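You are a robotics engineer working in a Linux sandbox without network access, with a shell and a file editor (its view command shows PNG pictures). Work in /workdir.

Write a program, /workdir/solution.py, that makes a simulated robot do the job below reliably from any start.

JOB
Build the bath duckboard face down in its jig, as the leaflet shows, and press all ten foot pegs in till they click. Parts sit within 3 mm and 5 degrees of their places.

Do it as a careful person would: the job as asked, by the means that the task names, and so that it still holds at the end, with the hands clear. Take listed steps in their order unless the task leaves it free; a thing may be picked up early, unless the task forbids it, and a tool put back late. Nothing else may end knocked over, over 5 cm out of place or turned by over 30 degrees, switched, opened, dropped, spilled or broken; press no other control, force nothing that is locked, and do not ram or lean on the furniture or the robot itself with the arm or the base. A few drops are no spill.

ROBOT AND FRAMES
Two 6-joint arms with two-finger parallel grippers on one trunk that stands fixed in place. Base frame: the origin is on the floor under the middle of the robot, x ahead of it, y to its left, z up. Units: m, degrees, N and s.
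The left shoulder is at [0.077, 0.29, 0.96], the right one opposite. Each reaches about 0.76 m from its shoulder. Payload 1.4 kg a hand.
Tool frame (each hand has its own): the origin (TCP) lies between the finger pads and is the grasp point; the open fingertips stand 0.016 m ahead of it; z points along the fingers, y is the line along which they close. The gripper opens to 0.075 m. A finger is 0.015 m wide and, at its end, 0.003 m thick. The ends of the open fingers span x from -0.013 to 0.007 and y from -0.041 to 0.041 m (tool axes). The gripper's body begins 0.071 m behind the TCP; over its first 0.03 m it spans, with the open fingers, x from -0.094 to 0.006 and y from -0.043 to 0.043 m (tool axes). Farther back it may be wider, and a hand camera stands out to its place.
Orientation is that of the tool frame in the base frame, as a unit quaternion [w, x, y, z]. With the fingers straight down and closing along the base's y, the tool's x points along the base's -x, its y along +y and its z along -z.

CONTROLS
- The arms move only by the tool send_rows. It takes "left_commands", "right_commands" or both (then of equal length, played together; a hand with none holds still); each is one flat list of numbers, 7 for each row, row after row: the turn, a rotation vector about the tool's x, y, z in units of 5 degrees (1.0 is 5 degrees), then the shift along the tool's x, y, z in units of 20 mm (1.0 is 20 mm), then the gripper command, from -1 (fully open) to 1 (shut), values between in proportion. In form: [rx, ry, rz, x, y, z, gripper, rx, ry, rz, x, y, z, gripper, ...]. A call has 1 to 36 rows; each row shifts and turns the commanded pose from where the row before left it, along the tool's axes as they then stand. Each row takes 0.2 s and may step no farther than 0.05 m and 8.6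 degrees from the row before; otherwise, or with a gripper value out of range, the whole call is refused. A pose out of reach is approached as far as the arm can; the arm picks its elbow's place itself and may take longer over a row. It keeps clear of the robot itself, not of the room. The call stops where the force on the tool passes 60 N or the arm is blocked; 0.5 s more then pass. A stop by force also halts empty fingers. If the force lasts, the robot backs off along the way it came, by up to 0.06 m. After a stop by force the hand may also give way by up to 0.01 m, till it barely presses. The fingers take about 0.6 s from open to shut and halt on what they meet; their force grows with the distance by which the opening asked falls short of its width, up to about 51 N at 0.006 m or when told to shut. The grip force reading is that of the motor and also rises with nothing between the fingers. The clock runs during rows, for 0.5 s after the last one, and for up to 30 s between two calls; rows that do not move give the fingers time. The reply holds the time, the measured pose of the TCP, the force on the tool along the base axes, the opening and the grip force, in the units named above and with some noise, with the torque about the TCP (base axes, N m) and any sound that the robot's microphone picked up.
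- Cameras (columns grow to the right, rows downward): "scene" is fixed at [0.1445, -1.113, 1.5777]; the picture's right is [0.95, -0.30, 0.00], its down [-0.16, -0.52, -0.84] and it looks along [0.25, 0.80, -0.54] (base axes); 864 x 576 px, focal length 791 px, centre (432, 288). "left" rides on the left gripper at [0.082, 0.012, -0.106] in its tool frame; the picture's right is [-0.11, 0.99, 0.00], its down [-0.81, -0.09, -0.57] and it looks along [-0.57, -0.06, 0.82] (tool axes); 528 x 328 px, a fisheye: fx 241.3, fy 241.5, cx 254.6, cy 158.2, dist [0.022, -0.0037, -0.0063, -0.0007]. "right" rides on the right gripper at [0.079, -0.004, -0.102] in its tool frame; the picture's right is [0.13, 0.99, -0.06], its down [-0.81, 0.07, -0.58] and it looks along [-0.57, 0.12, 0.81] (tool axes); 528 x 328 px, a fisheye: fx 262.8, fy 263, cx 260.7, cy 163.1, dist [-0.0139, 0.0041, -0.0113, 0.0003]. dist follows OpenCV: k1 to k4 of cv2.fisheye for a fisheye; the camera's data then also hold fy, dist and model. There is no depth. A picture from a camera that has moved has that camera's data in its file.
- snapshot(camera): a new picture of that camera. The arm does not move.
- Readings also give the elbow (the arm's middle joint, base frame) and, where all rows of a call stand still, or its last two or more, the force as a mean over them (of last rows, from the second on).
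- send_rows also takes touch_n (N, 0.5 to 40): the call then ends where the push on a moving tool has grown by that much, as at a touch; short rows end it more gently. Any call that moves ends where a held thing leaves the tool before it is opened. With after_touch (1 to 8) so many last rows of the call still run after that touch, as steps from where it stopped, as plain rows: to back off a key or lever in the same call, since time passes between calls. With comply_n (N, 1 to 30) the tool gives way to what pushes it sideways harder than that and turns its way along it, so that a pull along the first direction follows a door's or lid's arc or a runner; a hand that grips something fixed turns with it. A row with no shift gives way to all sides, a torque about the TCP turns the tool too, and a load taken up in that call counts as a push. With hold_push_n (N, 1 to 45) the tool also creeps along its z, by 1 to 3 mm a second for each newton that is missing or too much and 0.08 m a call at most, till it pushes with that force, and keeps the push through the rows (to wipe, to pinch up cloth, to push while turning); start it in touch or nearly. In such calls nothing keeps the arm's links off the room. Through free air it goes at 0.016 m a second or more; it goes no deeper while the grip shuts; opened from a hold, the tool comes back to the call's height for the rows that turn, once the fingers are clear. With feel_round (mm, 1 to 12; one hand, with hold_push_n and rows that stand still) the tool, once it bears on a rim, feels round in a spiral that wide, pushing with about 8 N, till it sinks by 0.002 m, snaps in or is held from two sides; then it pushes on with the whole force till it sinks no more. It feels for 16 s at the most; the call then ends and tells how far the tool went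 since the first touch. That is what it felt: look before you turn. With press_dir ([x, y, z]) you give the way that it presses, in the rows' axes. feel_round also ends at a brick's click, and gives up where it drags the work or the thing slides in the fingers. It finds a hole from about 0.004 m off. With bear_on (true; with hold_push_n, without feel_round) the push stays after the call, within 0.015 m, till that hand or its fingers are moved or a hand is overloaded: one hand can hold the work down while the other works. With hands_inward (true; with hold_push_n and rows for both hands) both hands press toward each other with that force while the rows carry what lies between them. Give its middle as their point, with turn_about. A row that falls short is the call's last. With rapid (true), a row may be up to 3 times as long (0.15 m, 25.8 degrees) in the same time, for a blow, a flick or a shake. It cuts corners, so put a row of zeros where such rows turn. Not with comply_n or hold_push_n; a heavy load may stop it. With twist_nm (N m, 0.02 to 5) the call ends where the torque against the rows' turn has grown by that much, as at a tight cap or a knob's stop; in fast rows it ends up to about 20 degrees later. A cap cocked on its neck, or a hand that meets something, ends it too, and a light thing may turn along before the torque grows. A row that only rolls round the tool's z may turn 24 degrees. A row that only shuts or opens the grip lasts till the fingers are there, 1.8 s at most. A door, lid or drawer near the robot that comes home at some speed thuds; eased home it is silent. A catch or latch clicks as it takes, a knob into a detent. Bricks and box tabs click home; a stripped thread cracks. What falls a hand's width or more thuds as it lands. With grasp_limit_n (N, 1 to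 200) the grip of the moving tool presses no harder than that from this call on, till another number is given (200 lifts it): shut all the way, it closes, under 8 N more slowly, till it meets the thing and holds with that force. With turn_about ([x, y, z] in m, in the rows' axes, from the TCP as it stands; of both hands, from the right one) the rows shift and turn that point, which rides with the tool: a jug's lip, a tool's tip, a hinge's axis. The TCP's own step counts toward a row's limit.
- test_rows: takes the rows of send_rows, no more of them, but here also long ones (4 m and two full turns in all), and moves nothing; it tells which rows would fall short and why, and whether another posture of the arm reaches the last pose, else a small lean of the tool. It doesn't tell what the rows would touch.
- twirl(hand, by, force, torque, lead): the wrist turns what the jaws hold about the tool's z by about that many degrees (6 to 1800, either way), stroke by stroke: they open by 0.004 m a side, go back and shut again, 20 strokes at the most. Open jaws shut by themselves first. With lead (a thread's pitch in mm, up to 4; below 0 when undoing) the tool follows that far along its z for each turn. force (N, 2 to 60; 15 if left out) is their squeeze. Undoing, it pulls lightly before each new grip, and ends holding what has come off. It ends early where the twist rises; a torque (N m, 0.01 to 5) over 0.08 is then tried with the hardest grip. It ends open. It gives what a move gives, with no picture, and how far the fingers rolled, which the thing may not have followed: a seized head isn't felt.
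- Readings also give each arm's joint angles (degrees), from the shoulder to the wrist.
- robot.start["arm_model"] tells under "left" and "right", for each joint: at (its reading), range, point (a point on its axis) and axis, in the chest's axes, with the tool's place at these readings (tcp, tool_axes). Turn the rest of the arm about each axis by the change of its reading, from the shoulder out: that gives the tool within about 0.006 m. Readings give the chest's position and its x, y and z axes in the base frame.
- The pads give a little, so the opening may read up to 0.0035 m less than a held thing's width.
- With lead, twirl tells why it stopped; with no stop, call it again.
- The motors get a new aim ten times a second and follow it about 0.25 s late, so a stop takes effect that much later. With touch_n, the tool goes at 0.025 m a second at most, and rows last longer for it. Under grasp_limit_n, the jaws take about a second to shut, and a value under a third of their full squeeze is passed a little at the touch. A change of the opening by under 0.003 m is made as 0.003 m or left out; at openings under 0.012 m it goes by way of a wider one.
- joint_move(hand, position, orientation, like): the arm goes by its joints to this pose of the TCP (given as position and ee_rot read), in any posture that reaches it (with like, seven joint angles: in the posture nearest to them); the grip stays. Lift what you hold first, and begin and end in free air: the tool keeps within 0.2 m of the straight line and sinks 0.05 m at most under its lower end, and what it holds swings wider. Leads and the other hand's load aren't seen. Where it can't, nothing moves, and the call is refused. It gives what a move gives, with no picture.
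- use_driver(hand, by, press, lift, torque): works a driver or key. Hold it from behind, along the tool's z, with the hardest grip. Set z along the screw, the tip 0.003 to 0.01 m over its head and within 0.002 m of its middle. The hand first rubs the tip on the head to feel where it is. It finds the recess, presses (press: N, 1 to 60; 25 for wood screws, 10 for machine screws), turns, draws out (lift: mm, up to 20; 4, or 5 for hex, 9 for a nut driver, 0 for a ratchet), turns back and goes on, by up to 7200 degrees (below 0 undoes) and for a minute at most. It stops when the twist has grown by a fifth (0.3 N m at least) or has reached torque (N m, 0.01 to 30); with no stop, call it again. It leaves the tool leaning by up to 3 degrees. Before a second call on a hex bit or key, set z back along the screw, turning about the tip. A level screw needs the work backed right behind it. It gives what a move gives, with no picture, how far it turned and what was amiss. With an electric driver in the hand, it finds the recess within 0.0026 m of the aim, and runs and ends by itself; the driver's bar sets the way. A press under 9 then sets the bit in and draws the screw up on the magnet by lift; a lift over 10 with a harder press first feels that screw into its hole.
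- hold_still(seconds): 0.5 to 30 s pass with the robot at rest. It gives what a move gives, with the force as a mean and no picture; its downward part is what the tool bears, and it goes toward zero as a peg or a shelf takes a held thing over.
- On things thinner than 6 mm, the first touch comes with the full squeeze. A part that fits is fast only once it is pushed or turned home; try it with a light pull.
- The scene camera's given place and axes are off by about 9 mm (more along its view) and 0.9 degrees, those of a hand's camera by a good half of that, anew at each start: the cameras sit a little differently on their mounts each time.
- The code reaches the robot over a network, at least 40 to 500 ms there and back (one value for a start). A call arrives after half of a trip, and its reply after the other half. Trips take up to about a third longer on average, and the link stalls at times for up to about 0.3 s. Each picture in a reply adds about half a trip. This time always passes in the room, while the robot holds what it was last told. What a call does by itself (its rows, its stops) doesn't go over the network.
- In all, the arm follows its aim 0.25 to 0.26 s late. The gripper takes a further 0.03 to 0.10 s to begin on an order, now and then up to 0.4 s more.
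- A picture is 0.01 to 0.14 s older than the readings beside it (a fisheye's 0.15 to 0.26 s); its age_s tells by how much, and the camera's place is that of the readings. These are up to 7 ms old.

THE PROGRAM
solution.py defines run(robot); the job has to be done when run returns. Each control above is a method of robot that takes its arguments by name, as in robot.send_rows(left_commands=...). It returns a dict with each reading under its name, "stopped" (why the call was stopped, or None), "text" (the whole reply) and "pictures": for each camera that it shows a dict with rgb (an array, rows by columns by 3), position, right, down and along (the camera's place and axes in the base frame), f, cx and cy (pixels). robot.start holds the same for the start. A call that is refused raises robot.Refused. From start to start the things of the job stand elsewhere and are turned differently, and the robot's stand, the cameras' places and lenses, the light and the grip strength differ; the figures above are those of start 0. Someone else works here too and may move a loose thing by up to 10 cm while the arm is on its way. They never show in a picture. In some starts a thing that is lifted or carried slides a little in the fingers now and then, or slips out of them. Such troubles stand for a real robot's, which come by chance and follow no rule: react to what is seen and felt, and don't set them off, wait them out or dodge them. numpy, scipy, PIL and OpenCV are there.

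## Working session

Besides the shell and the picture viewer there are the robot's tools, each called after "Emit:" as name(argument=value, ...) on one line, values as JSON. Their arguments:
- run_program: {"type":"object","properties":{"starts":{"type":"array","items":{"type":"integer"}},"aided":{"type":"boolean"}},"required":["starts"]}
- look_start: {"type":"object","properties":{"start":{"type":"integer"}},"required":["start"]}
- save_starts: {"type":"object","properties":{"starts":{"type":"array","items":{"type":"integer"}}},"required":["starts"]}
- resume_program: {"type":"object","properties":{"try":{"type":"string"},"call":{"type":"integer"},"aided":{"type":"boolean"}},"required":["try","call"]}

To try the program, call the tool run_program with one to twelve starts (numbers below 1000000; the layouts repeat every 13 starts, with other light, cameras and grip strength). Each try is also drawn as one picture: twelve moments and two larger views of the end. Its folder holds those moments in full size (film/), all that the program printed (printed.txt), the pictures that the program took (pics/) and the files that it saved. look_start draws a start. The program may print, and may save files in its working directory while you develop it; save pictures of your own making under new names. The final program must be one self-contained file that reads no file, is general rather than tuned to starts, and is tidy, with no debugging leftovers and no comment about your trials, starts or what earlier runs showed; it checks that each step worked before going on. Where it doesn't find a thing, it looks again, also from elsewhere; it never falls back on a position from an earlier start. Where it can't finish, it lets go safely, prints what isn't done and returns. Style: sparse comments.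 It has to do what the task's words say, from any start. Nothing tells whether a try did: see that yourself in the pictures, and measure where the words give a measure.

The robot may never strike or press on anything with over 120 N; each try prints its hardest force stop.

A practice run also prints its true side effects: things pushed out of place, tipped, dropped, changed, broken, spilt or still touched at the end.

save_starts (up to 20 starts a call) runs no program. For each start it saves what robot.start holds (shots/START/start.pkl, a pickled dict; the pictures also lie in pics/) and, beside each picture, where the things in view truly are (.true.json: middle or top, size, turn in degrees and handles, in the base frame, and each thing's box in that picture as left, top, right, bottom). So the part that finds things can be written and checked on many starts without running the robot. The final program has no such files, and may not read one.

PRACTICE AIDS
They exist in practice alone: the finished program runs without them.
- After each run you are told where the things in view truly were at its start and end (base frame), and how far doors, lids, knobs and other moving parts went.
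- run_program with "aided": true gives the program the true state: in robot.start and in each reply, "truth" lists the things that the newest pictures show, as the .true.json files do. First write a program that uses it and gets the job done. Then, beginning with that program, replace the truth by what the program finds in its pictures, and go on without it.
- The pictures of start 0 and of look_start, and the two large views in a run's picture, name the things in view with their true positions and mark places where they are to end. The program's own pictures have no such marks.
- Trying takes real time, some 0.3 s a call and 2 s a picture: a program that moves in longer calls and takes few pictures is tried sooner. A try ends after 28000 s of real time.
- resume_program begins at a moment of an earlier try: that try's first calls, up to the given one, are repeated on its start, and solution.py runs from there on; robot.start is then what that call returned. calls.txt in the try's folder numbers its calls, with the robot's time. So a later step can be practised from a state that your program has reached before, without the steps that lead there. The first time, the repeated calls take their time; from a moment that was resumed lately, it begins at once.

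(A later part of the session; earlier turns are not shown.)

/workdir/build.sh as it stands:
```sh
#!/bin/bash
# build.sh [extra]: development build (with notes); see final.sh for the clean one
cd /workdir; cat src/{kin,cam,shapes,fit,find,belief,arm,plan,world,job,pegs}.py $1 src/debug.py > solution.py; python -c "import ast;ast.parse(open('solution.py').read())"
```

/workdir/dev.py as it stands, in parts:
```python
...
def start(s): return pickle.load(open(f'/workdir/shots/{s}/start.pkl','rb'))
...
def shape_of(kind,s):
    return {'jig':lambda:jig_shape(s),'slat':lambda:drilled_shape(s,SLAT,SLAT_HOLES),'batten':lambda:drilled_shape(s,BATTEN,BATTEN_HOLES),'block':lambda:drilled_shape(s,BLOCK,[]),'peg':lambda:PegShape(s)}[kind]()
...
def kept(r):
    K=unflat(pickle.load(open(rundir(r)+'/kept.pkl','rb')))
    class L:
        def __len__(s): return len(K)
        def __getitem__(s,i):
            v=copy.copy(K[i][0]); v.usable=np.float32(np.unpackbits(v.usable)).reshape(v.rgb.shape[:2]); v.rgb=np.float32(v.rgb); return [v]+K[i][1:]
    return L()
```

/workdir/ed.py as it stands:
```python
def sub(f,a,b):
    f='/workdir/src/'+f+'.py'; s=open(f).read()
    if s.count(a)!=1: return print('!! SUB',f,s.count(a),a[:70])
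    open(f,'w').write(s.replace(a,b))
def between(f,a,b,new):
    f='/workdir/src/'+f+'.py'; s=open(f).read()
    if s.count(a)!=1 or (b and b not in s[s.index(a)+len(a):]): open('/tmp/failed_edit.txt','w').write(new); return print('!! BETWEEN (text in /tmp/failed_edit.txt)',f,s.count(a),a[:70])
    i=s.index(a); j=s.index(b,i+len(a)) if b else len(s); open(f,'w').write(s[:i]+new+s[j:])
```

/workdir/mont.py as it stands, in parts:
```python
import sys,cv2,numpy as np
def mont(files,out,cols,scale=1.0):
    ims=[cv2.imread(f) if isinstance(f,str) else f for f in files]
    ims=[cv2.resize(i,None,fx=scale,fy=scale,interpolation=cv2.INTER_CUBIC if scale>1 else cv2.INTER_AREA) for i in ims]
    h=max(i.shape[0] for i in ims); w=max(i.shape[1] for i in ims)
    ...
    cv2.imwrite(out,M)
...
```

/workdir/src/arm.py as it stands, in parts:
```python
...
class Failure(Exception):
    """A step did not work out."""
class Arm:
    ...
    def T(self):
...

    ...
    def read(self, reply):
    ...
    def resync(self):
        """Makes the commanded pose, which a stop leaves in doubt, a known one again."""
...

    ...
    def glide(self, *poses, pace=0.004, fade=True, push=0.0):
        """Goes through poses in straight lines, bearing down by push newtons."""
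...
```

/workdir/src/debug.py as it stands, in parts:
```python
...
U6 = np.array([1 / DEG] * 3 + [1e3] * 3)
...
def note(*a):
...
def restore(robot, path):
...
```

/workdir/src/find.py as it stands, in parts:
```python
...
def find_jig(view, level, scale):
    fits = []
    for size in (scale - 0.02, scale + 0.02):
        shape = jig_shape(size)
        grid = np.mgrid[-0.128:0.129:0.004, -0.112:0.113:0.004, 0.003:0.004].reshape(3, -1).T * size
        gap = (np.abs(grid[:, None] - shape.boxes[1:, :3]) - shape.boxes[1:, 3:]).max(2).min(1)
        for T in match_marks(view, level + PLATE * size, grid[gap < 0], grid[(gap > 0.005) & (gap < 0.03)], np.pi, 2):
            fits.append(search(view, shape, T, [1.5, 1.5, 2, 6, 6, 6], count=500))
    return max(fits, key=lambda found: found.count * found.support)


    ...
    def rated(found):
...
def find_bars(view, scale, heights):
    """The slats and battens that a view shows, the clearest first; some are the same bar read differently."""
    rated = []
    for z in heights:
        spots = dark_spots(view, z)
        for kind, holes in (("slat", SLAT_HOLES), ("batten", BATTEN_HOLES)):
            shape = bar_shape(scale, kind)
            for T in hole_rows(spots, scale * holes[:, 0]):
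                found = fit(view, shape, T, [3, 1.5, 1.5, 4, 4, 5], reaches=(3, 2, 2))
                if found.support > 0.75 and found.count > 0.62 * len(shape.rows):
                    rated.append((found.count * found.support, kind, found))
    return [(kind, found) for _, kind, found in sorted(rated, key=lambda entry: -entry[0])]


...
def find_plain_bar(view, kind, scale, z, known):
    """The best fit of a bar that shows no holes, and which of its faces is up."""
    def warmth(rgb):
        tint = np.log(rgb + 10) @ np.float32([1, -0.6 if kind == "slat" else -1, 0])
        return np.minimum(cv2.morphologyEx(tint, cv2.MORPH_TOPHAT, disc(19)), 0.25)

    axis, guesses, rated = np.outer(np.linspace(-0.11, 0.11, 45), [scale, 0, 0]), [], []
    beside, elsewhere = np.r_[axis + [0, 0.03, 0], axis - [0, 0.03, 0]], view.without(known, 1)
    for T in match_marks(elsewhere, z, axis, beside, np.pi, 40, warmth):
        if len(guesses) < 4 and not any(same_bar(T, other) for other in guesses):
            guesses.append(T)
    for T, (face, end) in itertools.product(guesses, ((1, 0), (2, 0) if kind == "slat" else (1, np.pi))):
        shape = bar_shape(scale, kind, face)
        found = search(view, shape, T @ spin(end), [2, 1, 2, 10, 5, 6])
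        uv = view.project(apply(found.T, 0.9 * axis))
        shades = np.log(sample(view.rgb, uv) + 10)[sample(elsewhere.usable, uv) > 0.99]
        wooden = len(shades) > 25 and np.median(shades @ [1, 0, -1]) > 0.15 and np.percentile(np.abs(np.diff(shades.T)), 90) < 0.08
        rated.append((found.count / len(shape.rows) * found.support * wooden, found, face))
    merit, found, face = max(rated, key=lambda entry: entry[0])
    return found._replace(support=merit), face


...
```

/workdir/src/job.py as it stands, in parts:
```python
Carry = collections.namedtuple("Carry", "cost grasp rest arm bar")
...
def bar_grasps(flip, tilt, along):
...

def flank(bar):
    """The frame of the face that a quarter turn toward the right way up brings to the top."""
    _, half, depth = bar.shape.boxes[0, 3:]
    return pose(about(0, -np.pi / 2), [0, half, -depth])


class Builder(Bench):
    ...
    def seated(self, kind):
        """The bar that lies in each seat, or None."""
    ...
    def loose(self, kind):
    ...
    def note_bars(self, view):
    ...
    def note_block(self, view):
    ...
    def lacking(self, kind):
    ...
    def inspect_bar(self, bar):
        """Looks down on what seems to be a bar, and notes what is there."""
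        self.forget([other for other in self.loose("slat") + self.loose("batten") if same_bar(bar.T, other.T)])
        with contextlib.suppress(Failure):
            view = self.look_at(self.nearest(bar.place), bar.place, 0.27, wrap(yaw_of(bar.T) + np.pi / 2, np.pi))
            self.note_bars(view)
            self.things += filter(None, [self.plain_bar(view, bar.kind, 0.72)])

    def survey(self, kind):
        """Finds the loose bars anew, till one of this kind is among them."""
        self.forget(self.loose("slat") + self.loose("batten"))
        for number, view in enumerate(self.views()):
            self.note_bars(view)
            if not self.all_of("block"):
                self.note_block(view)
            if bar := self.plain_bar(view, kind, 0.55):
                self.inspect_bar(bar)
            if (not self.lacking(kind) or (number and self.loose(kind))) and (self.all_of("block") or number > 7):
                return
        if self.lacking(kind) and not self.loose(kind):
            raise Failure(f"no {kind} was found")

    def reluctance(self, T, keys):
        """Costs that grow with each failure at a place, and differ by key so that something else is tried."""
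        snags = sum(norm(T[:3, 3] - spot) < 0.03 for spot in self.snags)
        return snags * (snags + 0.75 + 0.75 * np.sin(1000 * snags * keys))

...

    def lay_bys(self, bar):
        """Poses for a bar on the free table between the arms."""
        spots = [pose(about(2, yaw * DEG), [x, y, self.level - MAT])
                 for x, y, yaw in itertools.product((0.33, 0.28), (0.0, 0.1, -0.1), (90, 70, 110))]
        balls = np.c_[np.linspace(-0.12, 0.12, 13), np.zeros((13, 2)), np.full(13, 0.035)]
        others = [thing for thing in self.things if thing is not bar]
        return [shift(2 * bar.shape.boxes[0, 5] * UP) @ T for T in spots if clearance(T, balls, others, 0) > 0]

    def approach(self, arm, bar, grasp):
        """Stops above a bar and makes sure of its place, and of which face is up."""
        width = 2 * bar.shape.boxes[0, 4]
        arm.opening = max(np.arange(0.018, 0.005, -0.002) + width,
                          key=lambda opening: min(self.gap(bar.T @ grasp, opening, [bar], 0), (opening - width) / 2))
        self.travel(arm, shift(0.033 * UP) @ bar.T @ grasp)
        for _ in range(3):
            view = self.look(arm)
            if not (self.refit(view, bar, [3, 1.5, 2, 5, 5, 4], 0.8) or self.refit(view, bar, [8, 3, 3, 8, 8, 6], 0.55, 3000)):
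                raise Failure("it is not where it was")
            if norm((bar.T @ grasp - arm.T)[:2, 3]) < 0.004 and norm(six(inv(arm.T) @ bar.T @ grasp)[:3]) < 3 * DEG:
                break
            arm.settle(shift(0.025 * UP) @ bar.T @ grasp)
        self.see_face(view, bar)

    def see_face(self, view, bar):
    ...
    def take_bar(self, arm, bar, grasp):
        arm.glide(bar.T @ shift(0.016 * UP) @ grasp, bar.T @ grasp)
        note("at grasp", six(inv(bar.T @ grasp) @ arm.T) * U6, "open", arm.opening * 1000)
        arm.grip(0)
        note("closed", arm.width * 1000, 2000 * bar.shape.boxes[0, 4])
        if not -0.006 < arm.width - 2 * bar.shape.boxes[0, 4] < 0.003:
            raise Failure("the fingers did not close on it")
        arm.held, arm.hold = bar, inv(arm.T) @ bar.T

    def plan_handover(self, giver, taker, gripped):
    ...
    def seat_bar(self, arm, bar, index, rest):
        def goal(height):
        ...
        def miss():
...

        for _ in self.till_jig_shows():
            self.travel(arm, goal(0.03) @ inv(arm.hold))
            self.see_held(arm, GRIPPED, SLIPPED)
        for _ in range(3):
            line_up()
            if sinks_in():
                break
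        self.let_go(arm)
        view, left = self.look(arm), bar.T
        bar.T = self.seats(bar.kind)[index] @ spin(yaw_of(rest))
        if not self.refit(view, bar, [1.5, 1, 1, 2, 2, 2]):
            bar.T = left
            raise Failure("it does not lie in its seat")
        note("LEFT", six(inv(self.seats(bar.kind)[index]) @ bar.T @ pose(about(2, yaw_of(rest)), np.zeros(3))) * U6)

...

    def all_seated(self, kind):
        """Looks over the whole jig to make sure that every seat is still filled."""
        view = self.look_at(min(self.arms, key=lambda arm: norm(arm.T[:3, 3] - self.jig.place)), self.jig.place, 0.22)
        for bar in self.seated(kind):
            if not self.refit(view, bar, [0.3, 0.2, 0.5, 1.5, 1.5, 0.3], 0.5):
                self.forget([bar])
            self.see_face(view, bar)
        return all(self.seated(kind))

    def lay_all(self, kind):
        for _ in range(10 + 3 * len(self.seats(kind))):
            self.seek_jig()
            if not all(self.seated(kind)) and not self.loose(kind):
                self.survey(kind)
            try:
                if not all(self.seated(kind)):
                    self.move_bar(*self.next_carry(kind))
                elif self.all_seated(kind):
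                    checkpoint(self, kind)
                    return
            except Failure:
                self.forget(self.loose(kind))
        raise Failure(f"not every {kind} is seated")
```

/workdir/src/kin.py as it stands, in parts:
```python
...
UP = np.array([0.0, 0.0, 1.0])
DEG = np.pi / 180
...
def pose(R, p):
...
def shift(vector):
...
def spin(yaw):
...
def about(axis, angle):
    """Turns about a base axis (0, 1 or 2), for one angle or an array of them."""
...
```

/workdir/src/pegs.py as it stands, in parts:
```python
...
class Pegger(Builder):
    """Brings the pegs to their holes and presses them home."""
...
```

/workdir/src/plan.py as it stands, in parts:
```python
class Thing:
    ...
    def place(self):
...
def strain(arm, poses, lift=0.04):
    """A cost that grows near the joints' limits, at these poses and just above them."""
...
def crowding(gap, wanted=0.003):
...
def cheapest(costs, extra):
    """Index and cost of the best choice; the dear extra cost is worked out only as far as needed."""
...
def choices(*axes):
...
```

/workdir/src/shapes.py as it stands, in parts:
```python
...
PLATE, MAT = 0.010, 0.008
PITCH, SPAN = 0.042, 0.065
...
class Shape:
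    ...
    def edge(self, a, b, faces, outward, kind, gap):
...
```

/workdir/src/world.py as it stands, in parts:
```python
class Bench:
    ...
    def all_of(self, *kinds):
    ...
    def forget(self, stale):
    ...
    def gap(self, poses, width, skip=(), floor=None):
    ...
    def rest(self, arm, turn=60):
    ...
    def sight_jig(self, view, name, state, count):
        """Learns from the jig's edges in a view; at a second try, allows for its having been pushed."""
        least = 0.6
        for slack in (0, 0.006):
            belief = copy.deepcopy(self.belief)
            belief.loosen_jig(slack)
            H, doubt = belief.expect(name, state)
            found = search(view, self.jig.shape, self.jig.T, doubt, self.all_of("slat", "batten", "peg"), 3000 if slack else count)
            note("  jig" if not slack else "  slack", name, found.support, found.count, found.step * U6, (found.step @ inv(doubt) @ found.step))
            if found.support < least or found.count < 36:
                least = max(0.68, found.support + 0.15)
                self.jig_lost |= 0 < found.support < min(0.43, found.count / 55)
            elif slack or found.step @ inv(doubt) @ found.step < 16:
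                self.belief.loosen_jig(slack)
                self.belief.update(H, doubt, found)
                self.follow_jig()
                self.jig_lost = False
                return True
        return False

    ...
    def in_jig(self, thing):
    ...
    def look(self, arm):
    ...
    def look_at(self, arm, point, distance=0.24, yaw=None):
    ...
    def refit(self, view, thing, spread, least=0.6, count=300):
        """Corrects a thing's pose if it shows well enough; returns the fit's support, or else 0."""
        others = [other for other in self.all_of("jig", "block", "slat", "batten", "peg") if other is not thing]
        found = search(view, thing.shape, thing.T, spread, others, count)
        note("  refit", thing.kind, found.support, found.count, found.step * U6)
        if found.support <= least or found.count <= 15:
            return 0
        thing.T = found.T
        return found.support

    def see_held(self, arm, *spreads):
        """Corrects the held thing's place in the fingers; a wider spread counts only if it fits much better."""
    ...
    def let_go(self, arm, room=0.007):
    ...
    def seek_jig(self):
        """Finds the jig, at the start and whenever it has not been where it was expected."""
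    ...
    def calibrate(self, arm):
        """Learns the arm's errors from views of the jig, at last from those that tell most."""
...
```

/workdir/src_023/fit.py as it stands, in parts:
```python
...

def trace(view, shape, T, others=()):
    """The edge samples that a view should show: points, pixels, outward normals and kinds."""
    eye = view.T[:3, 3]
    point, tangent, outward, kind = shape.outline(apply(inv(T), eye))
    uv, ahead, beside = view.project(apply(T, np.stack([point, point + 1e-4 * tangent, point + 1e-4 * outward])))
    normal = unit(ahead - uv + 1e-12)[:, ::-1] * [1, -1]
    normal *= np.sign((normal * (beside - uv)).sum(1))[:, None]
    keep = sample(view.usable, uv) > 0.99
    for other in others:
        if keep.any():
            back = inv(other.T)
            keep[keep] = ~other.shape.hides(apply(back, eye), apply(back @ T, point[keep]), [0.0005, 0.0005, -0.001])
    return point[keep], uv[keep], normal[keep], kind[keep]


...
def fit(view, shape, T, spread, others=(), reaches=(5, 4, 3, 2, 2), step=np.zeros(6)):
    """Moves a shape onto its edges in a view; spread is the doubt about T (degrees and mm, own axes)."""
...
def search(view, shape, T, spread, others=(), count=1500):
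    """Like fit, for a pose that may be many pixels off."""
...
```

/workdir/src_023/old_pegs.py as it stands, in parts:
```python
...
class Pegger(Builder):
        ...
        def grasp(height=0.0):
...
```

View /workdir/v/a.png

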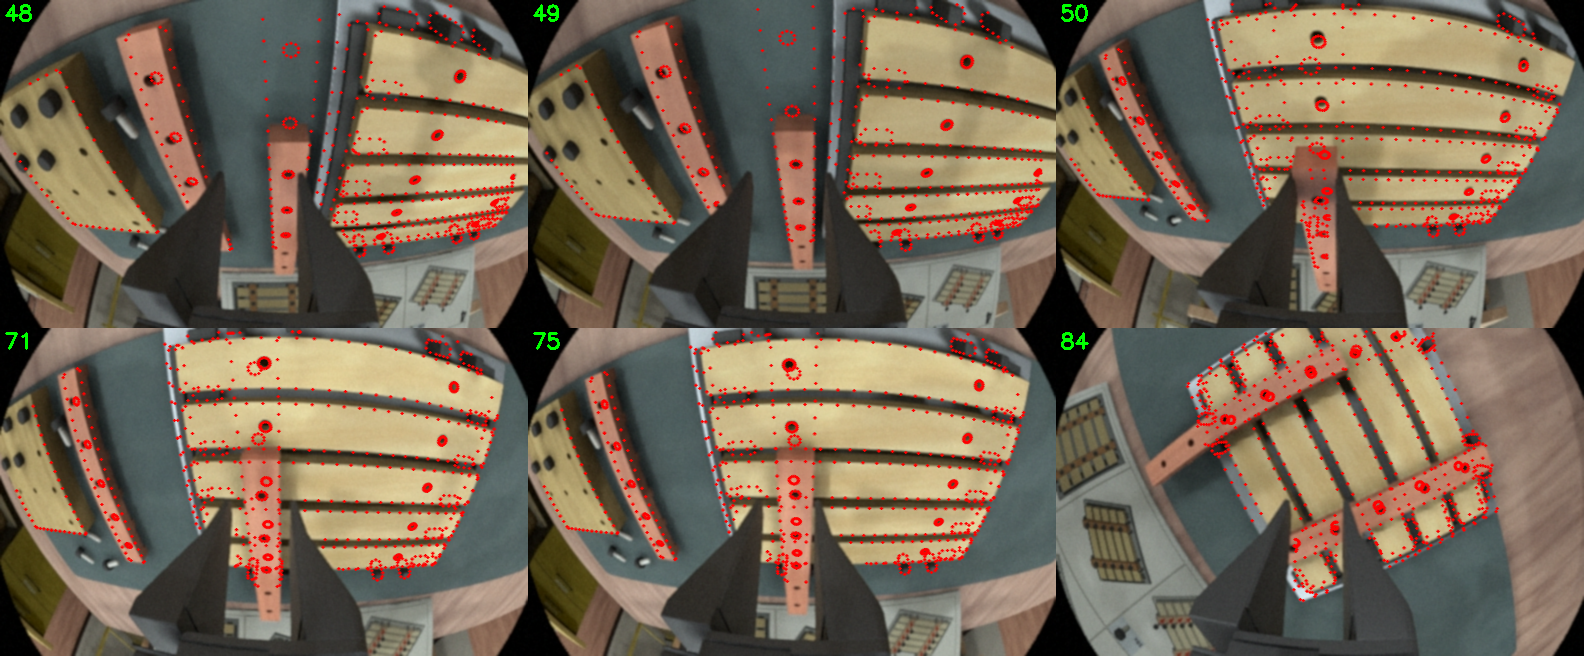

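```bash
cd /workdir && cat > t42.py <<'EOF'
import re,glob
for f in sorted(glob.glob('runs/036_*/notes.txt')+glob.glob('runs/043_*/notes.txt')+glob.glob('runs/035_*/notes.txt')):
    roll=0
    for l in open(f):
        if ' plan ' in l: roll=float(re.search(r'roll ([\d.]+)',l)[1]); head=' '.join(l.split()[4:15]); ms=[]; js=[]
        elif ' miss ' in l: ms.append(re.search(r'\[(.*)\]',l)[1].split()[3:])
        elif '  jig' in l and roll: js.append('/'.join(l.split()[5:7])[1:])
        elif 'LEFT' in l and roll>1: print(f[5:8],f[14:17],head,'|',' '.join(m[1]+','+m[2] for m in ms[-4:]),'| LEFT',l.split()[-2:],js[-2:])
EOF
python t42.py
```

```text
035 100 batten 0 right 2.97 0 tilt 35.00 along -0.03 roll 4.00 | -1.2,18.7 -0.69,-0.01 | LEFT ['-0.65', '0.32]'] ['.63/32', '.73/40']
035 102 slat 4 left 2.04 0 tilt -10.00 along 0.01 roll 4.00 | 1.3,10.4 -0.33,9.0 -0.39,-0.88 | LEFT ['0.41', '0.20]'] ['.88/74', '.88/146']
035 103 slat 1 left 4.79 0 tilt 25.00 along -0.01 roll 12.00 | 1.8,11.3 1.9,0.05 | LEFT ['-1.1', '0.85]'] ['.74/111', '.82/143']
035 104 slat 4 left 6.53 0 tilt -20.00 along 0.02 roll 16.00 | -2.6,8.7 -1.7,2.0 -1.5,0.65 | LEFT ['0.12', '-0.13]'] ['.00/15', '.91/74']
035 104 slat 3 left 3.45 0 tilt 40.00 along 0.03 roll 4.00 | -0.44,12.6 -1.3,13.5 0.09,-0.81 | LEFT ['-0.31', '-0.53]'] ['.66/89', '.71/108']
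035 105 batten 1 right 6.44 0 tilt 40.00 along -0.03 roll 16.00 | -0.58,3.1 -0.38,0.04 | LEFT ['-0.43', '0.04]'] ['.73/65', '.81/58']
035 106 slat 0 right 4.04 0 tilt 45.00 along 0.03 roll 4.00 | 1.9,12.9 0.74,-0.32 | LEFT ['-0.36', '-0.56]'] ['.78/133', '.73/143']
035 107 slat 4 left 6.17 0 tilt 45.00 along 0.02 roll 12.00 | 2.7,8.1 -1.9,12.5 -2.1,-0.85 | LEFT ['1.1', '1.6]'] ['.74/116', '.71/134']
035 107 slat 3 left 3.12 0 tilt 40.00 along 0.02 roll 4.00 | -0.43,9.5 -5.7,3.3 0.64,-0.18 | LEFT ['-0.29', '-0.48]'] ['.70/120', '.74/140']
035 111 slat 0 left 3.89 0 tilt -10.00 along 0.01 roll 12.00 | -0.93,9.7 0.62,6.0 -0.26,8.5 -2.1,-1.8 | LEFT ['-0.18', '0.01]'] ['.91/68', '.84/123']
035 111 slat 1 left 2.22 0 tilt -5.00 along 0.00 roll 4.00 | -1.1,10.9 -5.8,3.1 0.89,0.23 | LEFT ['0.56', '0.16]'] ['.90/85', '.84/112']
036 113 batten 0 right 3.03 0 tilt 35.00 along -0.03 roll 4.00 | 0.40,8.0 -0.26,-0.01 | LEFT ['0.53', '0.37]'] ['.69/47', '.60/38']
036 115 slat 0 left 2.60 0 tilt -5.00 along 0.00 roll 4.00 | 0.13,7.8 -0.20,-0.92 | LEFT ['-0.51', '-0.79]'] ['.86/73', '.84/130']
036 115 slat 4 left 4.63 0 tilt 25.00 along 0.06 roll 4.00 | -2.1,9.6 -0.89,9.8 0.06,-1.0 | LEFT ['0.50', '-0.54]'] ['.59/16', '.63/39']
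036 116 slat 1 left 4.79 0 tilt 25.00 along -0.01 roll 12.00 | 1.5,9.1 3.4,-1.1 | LEFT ['-2.4', '1.5]'] ['.67/103', '.72/129']
036 117 slat 4 left 6.51 0 tilt 45.00 along -0.03 roll 12.00 | -0.63,9.5 3.4,14.1 2.2,-0.77 | LEFT ['1.6', '1.4]'] ['.69/132', '.75/162']
036 117 slat 3 left 2.86 0 tilt -25.00 along 0.03 roll 4.00 | 1.4,7.7 -0.95,9.8 -0.90,1.3 -0.30,0.76 | LEFT ['0.01', '-0.52]'] ['.95/113', '.92/189']
036 118 batten 1 right 6.40 0 tilt 40.00 along 0.03 roll 16.00 | 0.86,6.6 4.1,2.5 0.26,1.4 | LEFT ['-0.21', '0.28]'] ['.67/39', '.54/37']
036 119 slat 0 right 4.18 0 tilt 45.00 along -0.03 roll 4.00 | 0.40,10.1 -1.8,11.6 -0.44,-0.22 | LEFT ['0.19', '-0.50]'] ['.75/113', '.71/135']
036 119 slat 3 left 3.23 0 tilt 40.00 along -0.02 roll 4.00 | -1.4,8.0 1.9,10.6 -0.06,0.50 | LEFT ['0.35', '0.18]'] ['.75/91', '.77/92']
036 120 slat 4 left 6.22 0 tilt 45.00 along 0.02 roll 12.00 | 2.6,6.9 -1.0,10.2 -0.29,7.0 -2.4,0.36 | LEFT ['1.3', '2.4]'] ['.70/88', '.73/112']
036 120 slat 3 left 3.08 0 tilt 40.00 along -0.02 roll 4.00 | -1.7,7.4 -1.1,9.9 1.4,12.1 -0.07,-0.27 | LEFT ['-0.12', '-0.07]'] ['.76/93', '.80/118']
043 124 slat 0 left 4.20 0 tilt -10.00 along -0.01 roll 12.00 | 1.1,11.2 1.8,11.5 6.3,15.9 3.2,-1.2 | LEFT ['-0.56', '3.3]'] ['.00/27', '.77/86']
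043 128 slat 4 left 2.03 0 tilt -10.00 along 0.01 roll 4.00 | 2.2,7.2 1.3,8.2 -2.2,3.3 0.82,-0.44 | LEFT ['-0.45', '-0.84]'] ['.86/82', '.88/148']
043 130 slat 4 left 6.44 0 tilt 45.00 along -0.02 roll 12.00 | 9.8,22.1 0.47,3.5 3.2,1.9 -0.82,-0.26 | LEFT ['0.11', '-0.51]'] ['.65/81', '.71/114']
043 130 slat 3 left 3.05 0 tilt -20.00 along 0.03 roll 4.00 | 0.65,4.0 -0.62,0.40 | LEFT ['-0.17', '-0.04]'] ['.93/102', '.88/132']
```

```bash
cd /workdir && cat > e1.py <<'EOF'
from ed import *
sub('job','''def flank(bar):''','''def on_edge(bar, roll):
    """A bar's poses, in its own frame, when it is rolled up on one long edge."""
    _, half, height = bar.shape.boxes[0, 3:] * [1, 1, 2]
    rise = half * np.abs(np.sin(roll)) + height * (np.cos(roll) - 1)
    return pose(about(0, roll), np.stack([0 * roll, -0.7 * height * np.sin(roll), rise], -1))


def flank(bar):''')
between('job','    def reluctance(','    def lay_bys(','''    def snags_at(self, T):
        return sum(norm(T[:3, 3] - spot) < 0.03 for spot in self.snags)

    def reluctance(self, T, keys):
        """Costs that grow with each failure at a place, and differ by key so that something else is tried."""
        snags = self.snags_at(T)
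        return snags * (snags + 0.75 + 0.75 * np.sin(1000 * snags * keys))

    def plan_carry(self, arm, bar, start, seat, rolls, lean):
        """The best way from a pose to a seat, with the tool in the bar's frame and the bar in the seat's."""
        width, floor = 2 * bar.shape.boxes[0, 4], self.level - MAT - 0.002
        flip, tilt, along, end, roll = choices([0, np.pi], np.arange(-25, 46, 5) * DEG, np.arange(-0.08, 0.081, 0.01),
                                               [0, np.pi], np.array(rolls) * DEG)
        holds, rests = bar_grasps(flip, tilt, along), spin(end) @ on_edge(bar, roll)
        grasps = shift(-0.006 * abs(lean) * UP) @ on_edge(bar, lean) @ holds
        takes, puts = start @ grasps, seat @ rests @ holds
        costs = (strain(arm, takes) + strain(arm, puts) + (np.abs(along) / 0.04 - 1.25 * bool(bar.face)) ** 2
                 + (tilt / (30 * DEG)) ** 2 + (np.maximum(tilt / DEG - 35, 0) / 8) ** 2 + np.abs(roll) / (4 * DEG)
                 + abs(lean) / DEG + self.reluctance(start, flip + 50 * along))
        best, cost = cheapest(costs, lambda some: crowding(self.gap(takes[some], width + 0.006, [bar], floor))
                              + crowding(self.gap(puts[some], width + 0.003, [bar], floor)))
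        return Carry(cost, grasps[best or 0], rests[best or 0], arm, bar)

    def best_carry(self, bar, start, seat, rolls=range(-24, 25, 4)):
        """The better arm's carry; the hand leans sideways only to a bar that it cannot reach otherwise."""
        for leans in ([0], [-8, 8], [-16, 16]):
            best = min((self.plan_carry(arm, bar, start, seat, rolls, lean * DEG) for arm in self.arms for lean in leans),
                       key=lambda carry: carry.cost)
            if np.isfinite(best.cost):
                break
        return best

''')
sub('job','''        for _ in range(3):
            view = self.look(arm)
            if not (self.refit(view, bar, [3, 1.5, 2, 5, 5, 4], 0.8) or self.refit(view, bar, [8, 3, 3, 8, 8, 6], 0.55, 3000)):''','''        least = 0.6 if self.snags_at(bar.T) > 1 else 0.76
        for _ in range(3):
            view = self.look(arm)
            if not (self.refit(view, bar, [3, 1.5, 2, 5, 5, 4], 0.8) or self.refit(view, bar, [8, 3, 3, 8, 8, 6], least, 3000)):''')
sub('job','''        arm.held, arm.hold = bar, inv(arm.T) @ bar.T
''','''        arm.held, arm.hold = bar, inv(arm.T) @ bar.T @ on_edge(bar, np.arctan(grasp[2, 1] / grasp[1, 1]))
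''')
sub('job','''        self.let_go(arm)
        view, left''','''        if bar.kind == "slat" and abs(rest[2, 1]) > 0.1:
            # Drawn against the stop at its lower edge, a slat that stands aslant drops in whole.
            arm.glide(goal(0) @ shift([0, -0.018 * rest[2, 1], 0]) @ inv(arm.hold), pace=0.002, push=1.5)
            note("drawn", miss() * U6)
        self.let_go(arm)
        view, left''')
sub('job','''[1.5, 1, 1, 2, 2, 2]):''','''[1.5, 1, 1, 2, 2, 2], 0.68):''')
between('job','    def all_seated(','    def lay_all(','''    def all_seated(self, kind):
        self.look_over(self.seated(kind), [0.3, 0.2, 0.5, 1.5, 1.5, 0.3])
        return all(self.seated(kind))

''')
sub('job','''    def survey(self, kind):''','''    def look_over(self, bars, spread):
        """Makes sure from above how some bars lie, and forgets those that are not there."""
        for _ in range(3):
            if not bars:
                return
            middle = np.mean([bar.place for bar in bars], 0)
            view = self.look_at(min(self.arms, key=lambda arm: norm(arm.T[:3, 3] - middle)), middle, 0.22)
            shown = [bar for bar in bars if len(trace(view, bar.shape, bar.T)[0]) > 35]
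            for bar in shown:
                if not self.refit(view, bar, spread, 0.5):
                    self.forget([bar])
                self.see_face(view, bar)
            bars = [bar for bar in bars if bar not in shown]

    def survey(self, kind):''')
sub('job','''            self.note_bars(view)
            if not self.all_of("block"):
                self.note_block(view)
''','''            self.note_bars(view)
            if not self.all_of("block"):
                self.note_block(view)
''')
sub('job','''(self.all_of("block") or number > 7):
                return
        if self.lacking(kind) and not self.loose(kind):
            raise Failure(f"no {kind} was found")
''','''(self.all_of("block") or number > 7):
                break
        if self.lacking(kind) and not self.loose(kind):
            raise Failure(f"no {kind} was found")
        with contextlib.suppress(Failure):
            self.look_over([bar for bar in self.loose(kind) if self.in_jig(bar)], [3, 1, 1.5, 5, 5, 6])
''')
sub('world','''        found = search(view, thing.shape, thing.T, spread, others, count)
''','''        found = search(view, thing.shape, thing.T, spread, others, count)
        if thing.kind == "batten":
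            # A row of holes also fits, though less well, a hole or two along.
            rivals = [fit(view, thing.shape, found.T @ shift([k * PITCH * self.scale, 0, 0]), [1, 1, 1, 2, 2, 2], others)
                      for k in (-2, -1, 1, 2)]
            note("  rivals", [merit(rival) / max(merit(found), 1) for rival in rivals])
            found = max([found] + [rival for rival in rivals if merit(rival) > 1.15 * merit(found)], key=merit)
''')
sub('world','''found.count < 36:''','''found.count < (36 if slack or found.support < 0.7 else 25):''')
sub('fit','''def trace(''','''def merit(found):
    return found.count * found.support


def trace(''')
import re
for n in ('fit','find'):
    s=open(f'src/{n}.py').read().replace('key=lambda found: found.count * found.support','key=merit'); open(f'src/{n}.py','w').write(s)
sub('find','rated.append((found.count * found.support, kind, found))','rated.append((merit(found), kind, found))')
sub('find','''        rated.append((found.count / len(shape.rows) * found.support * wooden, found, face))
    merit, found, face = max(rated, key=lambda entry: entry[0])
    return found._replace(support=merit), face''','''        rated.append((found._replace(support=merit(found) / len(shape.rows) * wooden), face))
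    return max(rated, key=lambda entry: entry[0].support)''')
EOF
python e1.py; grep -n "merit" src/{fit,find,world,job,pegs}.py | cut -c1-150; cat ed.py; cat show.py | head -20; grep -n "def lay_bys" -B3 src/job.py
```

```text
src/fit.py:6:def merit(found):
src/fit.py:89:    return max(fits, key=merit)
src/find.py:49:    return max(fits, key=merit)
src/find.py:68:    return max(fits, key=merit)
src/find.py:104:                    rated.append((merit(found), kind, found))
src/find.py:130:        rated.append((found._replace(support=merit(found) / len(shape.rows) * wooden), face))
src/find.py:198:def peg_merit(view, shape, found, things):
src/find.py:240:        if peg_merit(view, shape, found, near) > 0.4:
src/find.py:242:            rated.append((peg_merit(view, shape, found, near), found._replace(information=found.information + inv(covariance(spread)))
src/find.py:243:    for merit, found in sorted(rated, key=lambda entry: -entry[0] ** 2 * entry[1].count):
src/find.py:245:        if merit > least and 0.19 < found.T[0, 3] < 0.77 and not any(same_peg(view, found.T, other.T) for other in kept):
src/find.py:246:            kept.append(found._replace(support=merit))
src/world.py:173:            note("  rivals", [merit(rival) / max(merit(found), 1) for rival in rivals])
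src/world.py:174:            found = max([found] + [rival for rival in rivals if merit(rival) > 1.15 * merit(found)], key=merit)
def sub(f,a,b):
    f='/workdir/src/'+f+'.py'; s=open(f).read()
    if s.count(a)!=1: return print('!! SUB',f,s.count(a),a[:70])
    open(f,'w').write(s.replace(a,b))
def between(f,a,b,new):
    f='/workdir/src/'+f+'.py'; s=open(f).read()
    if s.count(a)!=1 or (b and b not in s[s.index(a)+len(a):]): open('/tmp/failed_edit.txt','w').write(new); return print('!! BETWEEN (text in /tmp/failed_edit.txt)',f,s.count(a),a[:70])
    i=s.index(a); j=s.index(b,i+len(a)) if b else len(s); open(f,'w').write(s[:i]+new+s[j:])
# show.py START|RUNDIR cols zoom [c(rop)|r(aw)|-] pic numbers...
from dev import *
K=kept(sys.argv[1]); z=float(sys.argv[3]); o=sys.argv[4]; ims=[]
for a in sys.argv[5:]:
  for i in (range(int(a.split(':')[0]),min(len(K),int(a.split(':')[1])+1)) if ':' in a else [int(a)]):
    v,th,s=K[i][:3]; im=draw(v,[] if 'r' in o else [(shape_of(k,s),T) for k,T in th],z)
    if v.dist is None: im=cv2.resize(im,None,fx=.57,fy=.57,interpolation=cv2.INTER_AREA)
    if 'c' in o: im=im[int(80*z):int(240*z),int(165*z):int(355*z)]
    im=im.copy(); cv2.putText(im,str(i),(4,20),0,.7,(0,255,0),2); ims.append(im)
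mont(ims,'v/a.png',int(sys.argv[2]))
145-                break
146-        return best
147-
148:    def lay_bys(self, bar):
```

```bash
cd /workdir && sed -i '243,246s/\bmerit\b/rating/g' src/find.py && sed -n 243,246p src/find.py && cat > t43.py <<'EOF'
from dev import *
R=[];W=[]
for run in ('043_start122','043_start130','036_start116','036_start118','043_start121'):
    K=kept(run)
    for i,(v,th,s,*_) in enumerate(K):
        if v.dist is None or i<45 or (run=='043_start121' and not 48<=i<=52): continue
        things=[Thing(k,shape_of(k,s),T) for k,T in th]
        for b in [t for t in things if t.kind=='batten']:
            if norm(b.place-v.T[:3,3])>0.25: continue
            others=[t for t in things if t is not b]
            f={k:fit(v,b.shape,b.T@shift([k*PITCH*s,0,0]),[1,1,1,2,2,2],others) for k in (-2,-1,0,1,2)}
            if f[0].count<16: continue
            r=max((merit(f[k])/merit(f[0]),f[k].support-f[0].support) for k in (-2,-1,1,2))
            R.append((round(r[0],2),round(r[1],2),round(f[0].support,2),f[0].count,run[-3:],i))
            for k in (-2,-1,1,2):
                if f[k].support>0.76 and merit(f[0])<1.15*merit(f[k]): W.append((run[-3:],i,k,round(f[k].support,2),f[k].count,f[0].count))
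R.sort(reverse=True); print(len(R),[tuple(map(lambda x: x if isinstance(x,str) else float(x),r)) for r in R[:22]]); print(len(W),[tuple(map(lambda x: x if isinstance(x,str) else float(x),r)) for r in W[:30]])
EOF
python t43.py
```

```text
    for rating, found in sorted(rated, key=lambda entry: -entry[0] ** 2 * entry[1].count):
        least = np.interp(norm((found.T - view.T)[:3, 3]), [0.22, 0.36], [0.63, 0.75])
        if rating > least and 0.19 < found.T[0, 3] < 0.77 and not any(same_peg(view, found.T, other.T) for other in kept):
            kept.append(found._replace(support=rating))
239 [(3.01, 0.49, 0.51, 38.0, '121', 52.0), (2.95, 0.48, 0.47, 35.0, '121', 50.0), (2.78, 0.28, 0.41, 26.0, '130', 58.0), (2.66, 0.4, 0.6, 49.0, '121', 48.0), (2.32, 0.33, 0.67, 63.0, '121', 49.0), (2.31, 0.41, 0.53, 39.0, '121', 51.0), (2.28, 0.33, 0.38, 23.0, '118', 98.0), (2.09, 0.13, 0.3, 18.0, '130', 57.0), (1.36, -0.0, 0.81, 22.0, '130', 99.0), (1.21, -0.1, 0.8, 24.0, '116', 112.0), (1.05, -0.23, 0.91, 31.0, '130', 95.0), (1.04, 0.02, 0.88, 50.0, '122', 49.0), (1.04, -0.2, 0.98, 54.0, '130', 93.0), (1.03, 0.01, 0.99, 72.0, '116', 70.0), (1.03, -0.08, 0.93, 69.0, '130', 79.0), (1.01, -0.08, 0.58, 19.0, '130', 103.0), (1.01, -0.23, 0.96, 25.0, '130', 98.0), (1.0, 0.0, 0.99, 73.0, '116', 69.0), (0.99, 0.02, 0.85, 28.0, '122', 89.0), (0.99, -0.1, 0.97, 72.0, '130', 78.0), (0.98, -0.24, 0.81, 30.0, '130', 104.0), (0.97, -0.23, 0.96, 53.0, '130', 92.0)]
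51 [('122', 48.0, 1.0, 0.86, 49.0, 50.0), ('122', 49.0, 1.0, 0.89, 51.0, 50.0), ('122', 50.0, 1.0, 0.88, 50.0, 51.0), ('122', 51.0, 1.0, 0.86, 49.0, 50.0), ('122', 52.0, 1.0, 0.95, 63.0, 71.0), ('122', 88.0, -1.0, 0.8, 37.0, 36.0), ('122', 88.0, 1.0, 0.97, 32.0, 36.0), ('122', 89.0, -1.0, 0.82, 28.0, 28.0), ('122', 89.0, 1.0, 0.87, 27.0, 28.0), ('122', 93.0, 1.0, 0.97, 32.0, 36.0), ('122', 93.0, -1.0, 0.96, 48.0, 52.0), ('122', 93.0, 1.0, 0.78, 56.0, 52.0), ('122', 94.0, 1.0, 0.93, 38.0, 44.0), ('122', 94.0, -1.0, 0.89, 48.0, 53.0), ('122', 104.0, -1.0, 0.88, 28.0, 27.0), ('130', 62.0, -1.0, 0.82, 75.0, 72.0), ('130', 64.0, -1.0, 0.82, 71.0, 79.0), ('130', 66.0, 1.0, 0.83, 81.0, 76.0), ('130', 68.0, 1.0, 0.8, 78.0, 75.0), ('130', 78.0, -1.0, 0.87, 80.0, 72.0), ('130', 78.0, 1.0, 0.82, 70.0, 64.0), ('130', 79.0, -1.0, 0.85, 78.0, 69.0), ('130', 92.0, -1.0, 0.82, 60.0, 53.0), ('130', 93.0, -2.0, 0.79, 70.0, 54.0), ('130', 93.0, -1.0, 0.85, 60.0, 54.0), ('130', 98.0, -1.0, 0.89, 85.0, 84.0), ('130', 99.0, -1.0, 0.95, 19.0, 22.0), ('130', 99.0, 1.0, 0.81, 30.0, 22.0), ('130', 108.0, -1.0, 0.77, 36.0, 29.0), ('130', 111.0, 1.0, 0.97, 35.0, 39.0)]
```

```bash
cd /workdir && cat > t44.py <<'EOF'
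from dev import *
for run in ('043_start128','036_start116','043_start121','036_start119'):
    K=kept(run)
    n=0
    for i,(v,th,s,*_) in enumerate(K):
        if v.dist is not None or i<60 or n>1: continue
        n+=1
        things=[Thing(k,shape_of(k,s),T) for k,T in th]
        for b in [t for t in things if t.kind=='batten']:
            others=[t for t in things if t is not b]
            f=[fit(v,b.shape,b.T@shift([k*PITCH*s,0,0]),[1,1,1,2,2,2],others) for k in (-2,-1,0,1,2)]
            print(run,i,[f'{x.support:.2f}/{x.count}' for x in f])
import re
for run in ('043_start128','036_start116','043_start122','036_start119','043_start130','036_start118','036_start117'):
    K=kept(run); i=int(re.search(r'p(\d+) CHECKPOINT batten',open(f'runs/{run}/notes.txt').read())[1])
    v,th,s=K[i][:3]
    things=[Thing(k,shape_of(k,s),T) for k,T in th]
    for b in [t for t in things if t.kind=='batten']:
        others=[t for t in things if t is not b]
        f=[fit(v,b.shape,b.T@shift([k*PITCH*s,0,0]),[1,1,1,2,2,2],others) for k in (-2,-1,0,1,2)]
        print('hand',run,i,[f'{x.support:.2f}/{x.count}' for x in f])
EOF
python t44.py
```

```text
043_start128 82 ['0.65/64', '0.84/82', '1.00/86', '0.76/65', '0.55/47']
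043_start128 82 ['0.57/49', '0.72/53', '1.00/62', '0.76/47', '0.56/36']
036_start116 67 ['0.26/25', '0.29/28', '0.31/30', '0.28/27', '0.28/27']
036_start116 67 ['0.67/66', '0.78/76', '1.00/98', '0.87/85', '0.71/70']
036_start116 110 ['0.48/31', '0.60/31', '0.92/36', '0.75/40', '0.62/40']
036_start116 110 ['0.55/41', '0.70/52', '0.98/61', '0.80/59', '0.63/54']
043_start121 172 ['0.54/35', '0.67/36', '0.85/44', '0.92/59', '0.99/74']
043_start121 172 ['0.61/39', '0.73/38', '1.00/39', '0.59/32', '0.43/28']
036_start119 107 ['0.67/50', '0.86/64', '0.98/61', '0.72/53', '0.59/51']
036_start119 107 ['0.61/39', '0.65/34', '0.97/37', '0.65/35', '0.49/32']
036_start119 109 ['0.64/48', '0.85/64', '0.98/61', '0.72/53', '0.59/51']
036_start119 109 ['0.61/39', '0.67/35', '0.97/37', '0.65/35', '0.46/30']
hand 043_start128 61 ['0.57/51', '0.69/50', '0.97/69', '0.69/49', '0.46/33']
hand 043_start128 61 ['0.58/56', '0.76/70', '0.99/81', '0.88/60', '0.81/44']
hand 036_start116 72 ['0.92/44', '0.94/62', '0.99/84', '0.76/69', '0.63/54']
hand 036_start116 72 ['0.60/55', '0.72/53', '0.98/55', '0.95/36', '0.90/18']
hand 043_start122 58 ['0.69/68', '0.80/78', '1.00/93', '0.94/72', '0.92/54']
hand 043_start122 58 ['0.58/54', '0.72/59', '1.00/73', '0.96/53', '0.95/35']
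hand 036_start119 64 ['0.89/16', '0.94/34', '1.00/54', '0.72/52', '0.60/53']
hand 036_start119 64 ['0.55/46', '0.71/52', '1.00/72', '0.70/51', '0.60/44']
hand 043_start130 70 ['0.51/39', '0.72/56', '1.00/78', '0.72/55', '0.58/53']
hand 043_start130 70 ['0.82/23', '0.95/41', '1.00/61', '0.75/57', '0.64/58']
hand 036_start118 63 ['0.58/55', '0.77/72', '0.99/75', '0.90/56', '0.73/38']
hand 036_start118 63 ['0.59/57', '0.77/67', '1.00/69', '0.94/48', '0.91/30']
hand 036_start117 61 ['0.66/57', '0.82/75', '1.00/96', '0.80/78', '0.68/67']
hand 036_start117 61 ['0.57/52', '0.70/55', '1.00/79', '0.72/58', '0.53/42']
```

```bash
cd /workdir && cat > e1.py <<'EOF'
from ed import *
between('world','''        if thing.kind == "batten":
''','''        note("  refit"''','''        if thing.kind == "batten" and not self.all_of("peg"):
            # A row of holes also fits, though less well, a hole or two along.
            for T in found.T @ shift(np.outer([-2, -1, 1, 2], [PITCH * self.scale, 0, 0])):
                rival = fit(view, thing.shape, T, [1, 1, 1, 2, 2, 2], others)
                if rival.support > 0.85 and merit(rival) > max(1.15 * merit(found), 36):
                    note("RIVAL", found.support, found.count, rival.support, rival.count)
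                    found = rival
''')
EOF
python e1.py; cat > src/x22.py <<'EOF'


def run(robot):
    job = Pegger(robot)
    job.seek_jig()
    for arm in job.arms:
        job.calibrate(arm)
    job.lay_all("slat")
    job.lay_all("batten")
EOF
cat > t45.py <<'EOF'
exec(open('dev.py').read())
import time
for d in ('043_start130','036_start120','036_start116','036_start118'):
    job=restore(None,f'runs/{d}/batten.pkl')
    for kind in ('batten','slat'):
        bar=max(job.all_of(kind),key=lambda b:b.place[0]); seat=bar.T.copy()
        job.forget([b for b in job.all_of(kind) if b is not bar])
        bar.T=shift(0.003*UP)@bar.T
        t=time.time(); c=job.best_carry(bar,bar.T,seat)
        print(d,kind,bar.place.round(3),c.arm.side,round(c.cost,1),'tilt',round(-np.arcsin(c.grasp[2,0])/DEG),'along',c.grasp[0,3].round(3),'lean',round(np.arctan(c.grasp[2,1]/c.grasp[1,1])/DEG),'roll',round(np.arccos(c.rest[2,2])/DEG),round(time.time()-t,2))
        job.forget([bar])
EOF
python t45.py
```

```text
043_start130 batten [0.567 0.    0.793] right 1.2 tilt 30 along -0.015 lean 0 roll 0 0.25
043_start130 slat [0.643 0.071 0.779] left 21.1 tilt 44 along -0.067 lean 8 roll 12 0.22
036_start120 batten [ 0.541 -0.02   0.784] right 0.7 tilt 20 along -0.023 lean 0 roll 0 0.23
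036_start120 slat [0.624 0.046 0.773] left 23.1 tilt 44 along 0.077 lean -8 roll 12 0.22
036_start116 batten [0.536 0.069 0.779] left 0.3 tilt 15 along 0.012 lean 0 roll 0 0.24
036_start116 slat [ 0.602 -0.008  0.765] right 5.1 tilt 45 along -0.027 lean 0 roll 0 0.14
036_start118 batten [ 0.619 -0.016  0.78 ] left 16.8 tilt 44 along -0.067 lean 8 roll 8 0.25
036_start118 slat [ 0.566 -0.1    0.766] right 1.2 tilt 20 along 0.003 lean 0 roll 0 0.2
```

```bash
cd /workdir && cat > src/x22.py <<'EOF'


def run(robot):
    robot.start = dict(robot.hold_still(seconds=0.5))
    robot.start["pictures"] = {c: robot.snapshot(camera=c)["pictures"][c] for c in ("scene", "left", "right")}
    job = Pegger(robot)
    for arm in job.arms:
        arm.resync()
    job.seek_jig()
    job.calibrate(job.arms[0])
    job.lay_all("slat")
EOF
./build.sh src/x22.py && echo ok
```

```text
ok
```

Emit:
resume_program(try="043_start124", call=72)

```text
start 124: the program ran to its end; ended at 526 s after 113 calls; force stops 0; side effects: none; picture: runs/044_start124/film.png
truly, at the start (base frame, m): duckboard jig middle [0.534, 0.099, 0.764], turned -95.0 degrees; cypress slat middle [0.525, 0.31, 0.755], turned 6.0 degrees; cypress slat middle [0.511, 0.364, 0.755], turned -178.0 degrees; cypress slat middle [0.519, 0.418, 0.755], turned -175.0 degrees; cypress slat middle [0.506, 0.483, 0.755], turned -3.0 degrees; cypress slat middle [0.424, 0.529, 0.755], turned -2.0 degrees; notched batten middle [0.286, -0.043, 0.749], turned -54.0 degrees; notched batten middle [0.535, -0.103, 0.757], turned 96.0 degrees; foot peg middle [0.414, -0.186, 0.767], turned -77.0 degrees; foot peg middle [0.438, -0.221, 0.768], turned -88.0 degrees; foot peg middle [0.44, -0.267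, 0.768], turned 126.0 degrees; foot peg middle [0.481, -0.172, 0.768], turned 11.0 degrees; foot peg middle [0.483, -0.219, 0.768], turned 98.0 degrees; foot peg middle [0.485, -0.265, 0.768], turned -120.0 degrees; foot peg middle [0.64, -0.14, 0.757], turned 122.0 degrees; foot peg middle [0.608, -0.177, 0.757], turned 176.0 degrees
truly, at the end (base frame, m): duckboard jig middle [0.534, 0.099, 0.764], turned -95.0 degrees; cypress slat middle [0.493, 0.102, 0.765], turned -95.0 degrees; cypress slat middle [0.575, 0.096, 0.765], turned -95.0 degrees; cypress slat middle [0.451, 0.106, 0.765], turned 85.0 degrees; cypress slat middle [0.534, 0.098, 0.765], turned -95.0 degrees; cypress slat middle [0.616, 0.091, 0.765], turned 85.0 degrees; notched batten middle [0.286, -0.043, 0.749], turned -54.0 degrees; notched batten middle [0.535, -0.103, 0.757], turned 96.0 degrees; foot peg middle [0.414, -0.186, 0.767], turned -77.0 degrees; foot peg middle [0.438, -0.221, 0.768], turned -88.0 degrees; foot peg middle [0.44, -0.267, 0.768], turned 126.0 degrees; foot peg middle [0.481, -0.172, 0.768], turned 11.0 degrees; foot peg middle [0.483, -0.219, 0.768], turned 98.0 degrees; foot peg middle [0.485, -0.265, 0.768], turned -120.0 degrees; foot peg middle [0.64, -0.14, 0.757], turned 32.0 degrees; foot peg middle [0.608, -0.176, 0.757], turned 86.0 degrees
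```

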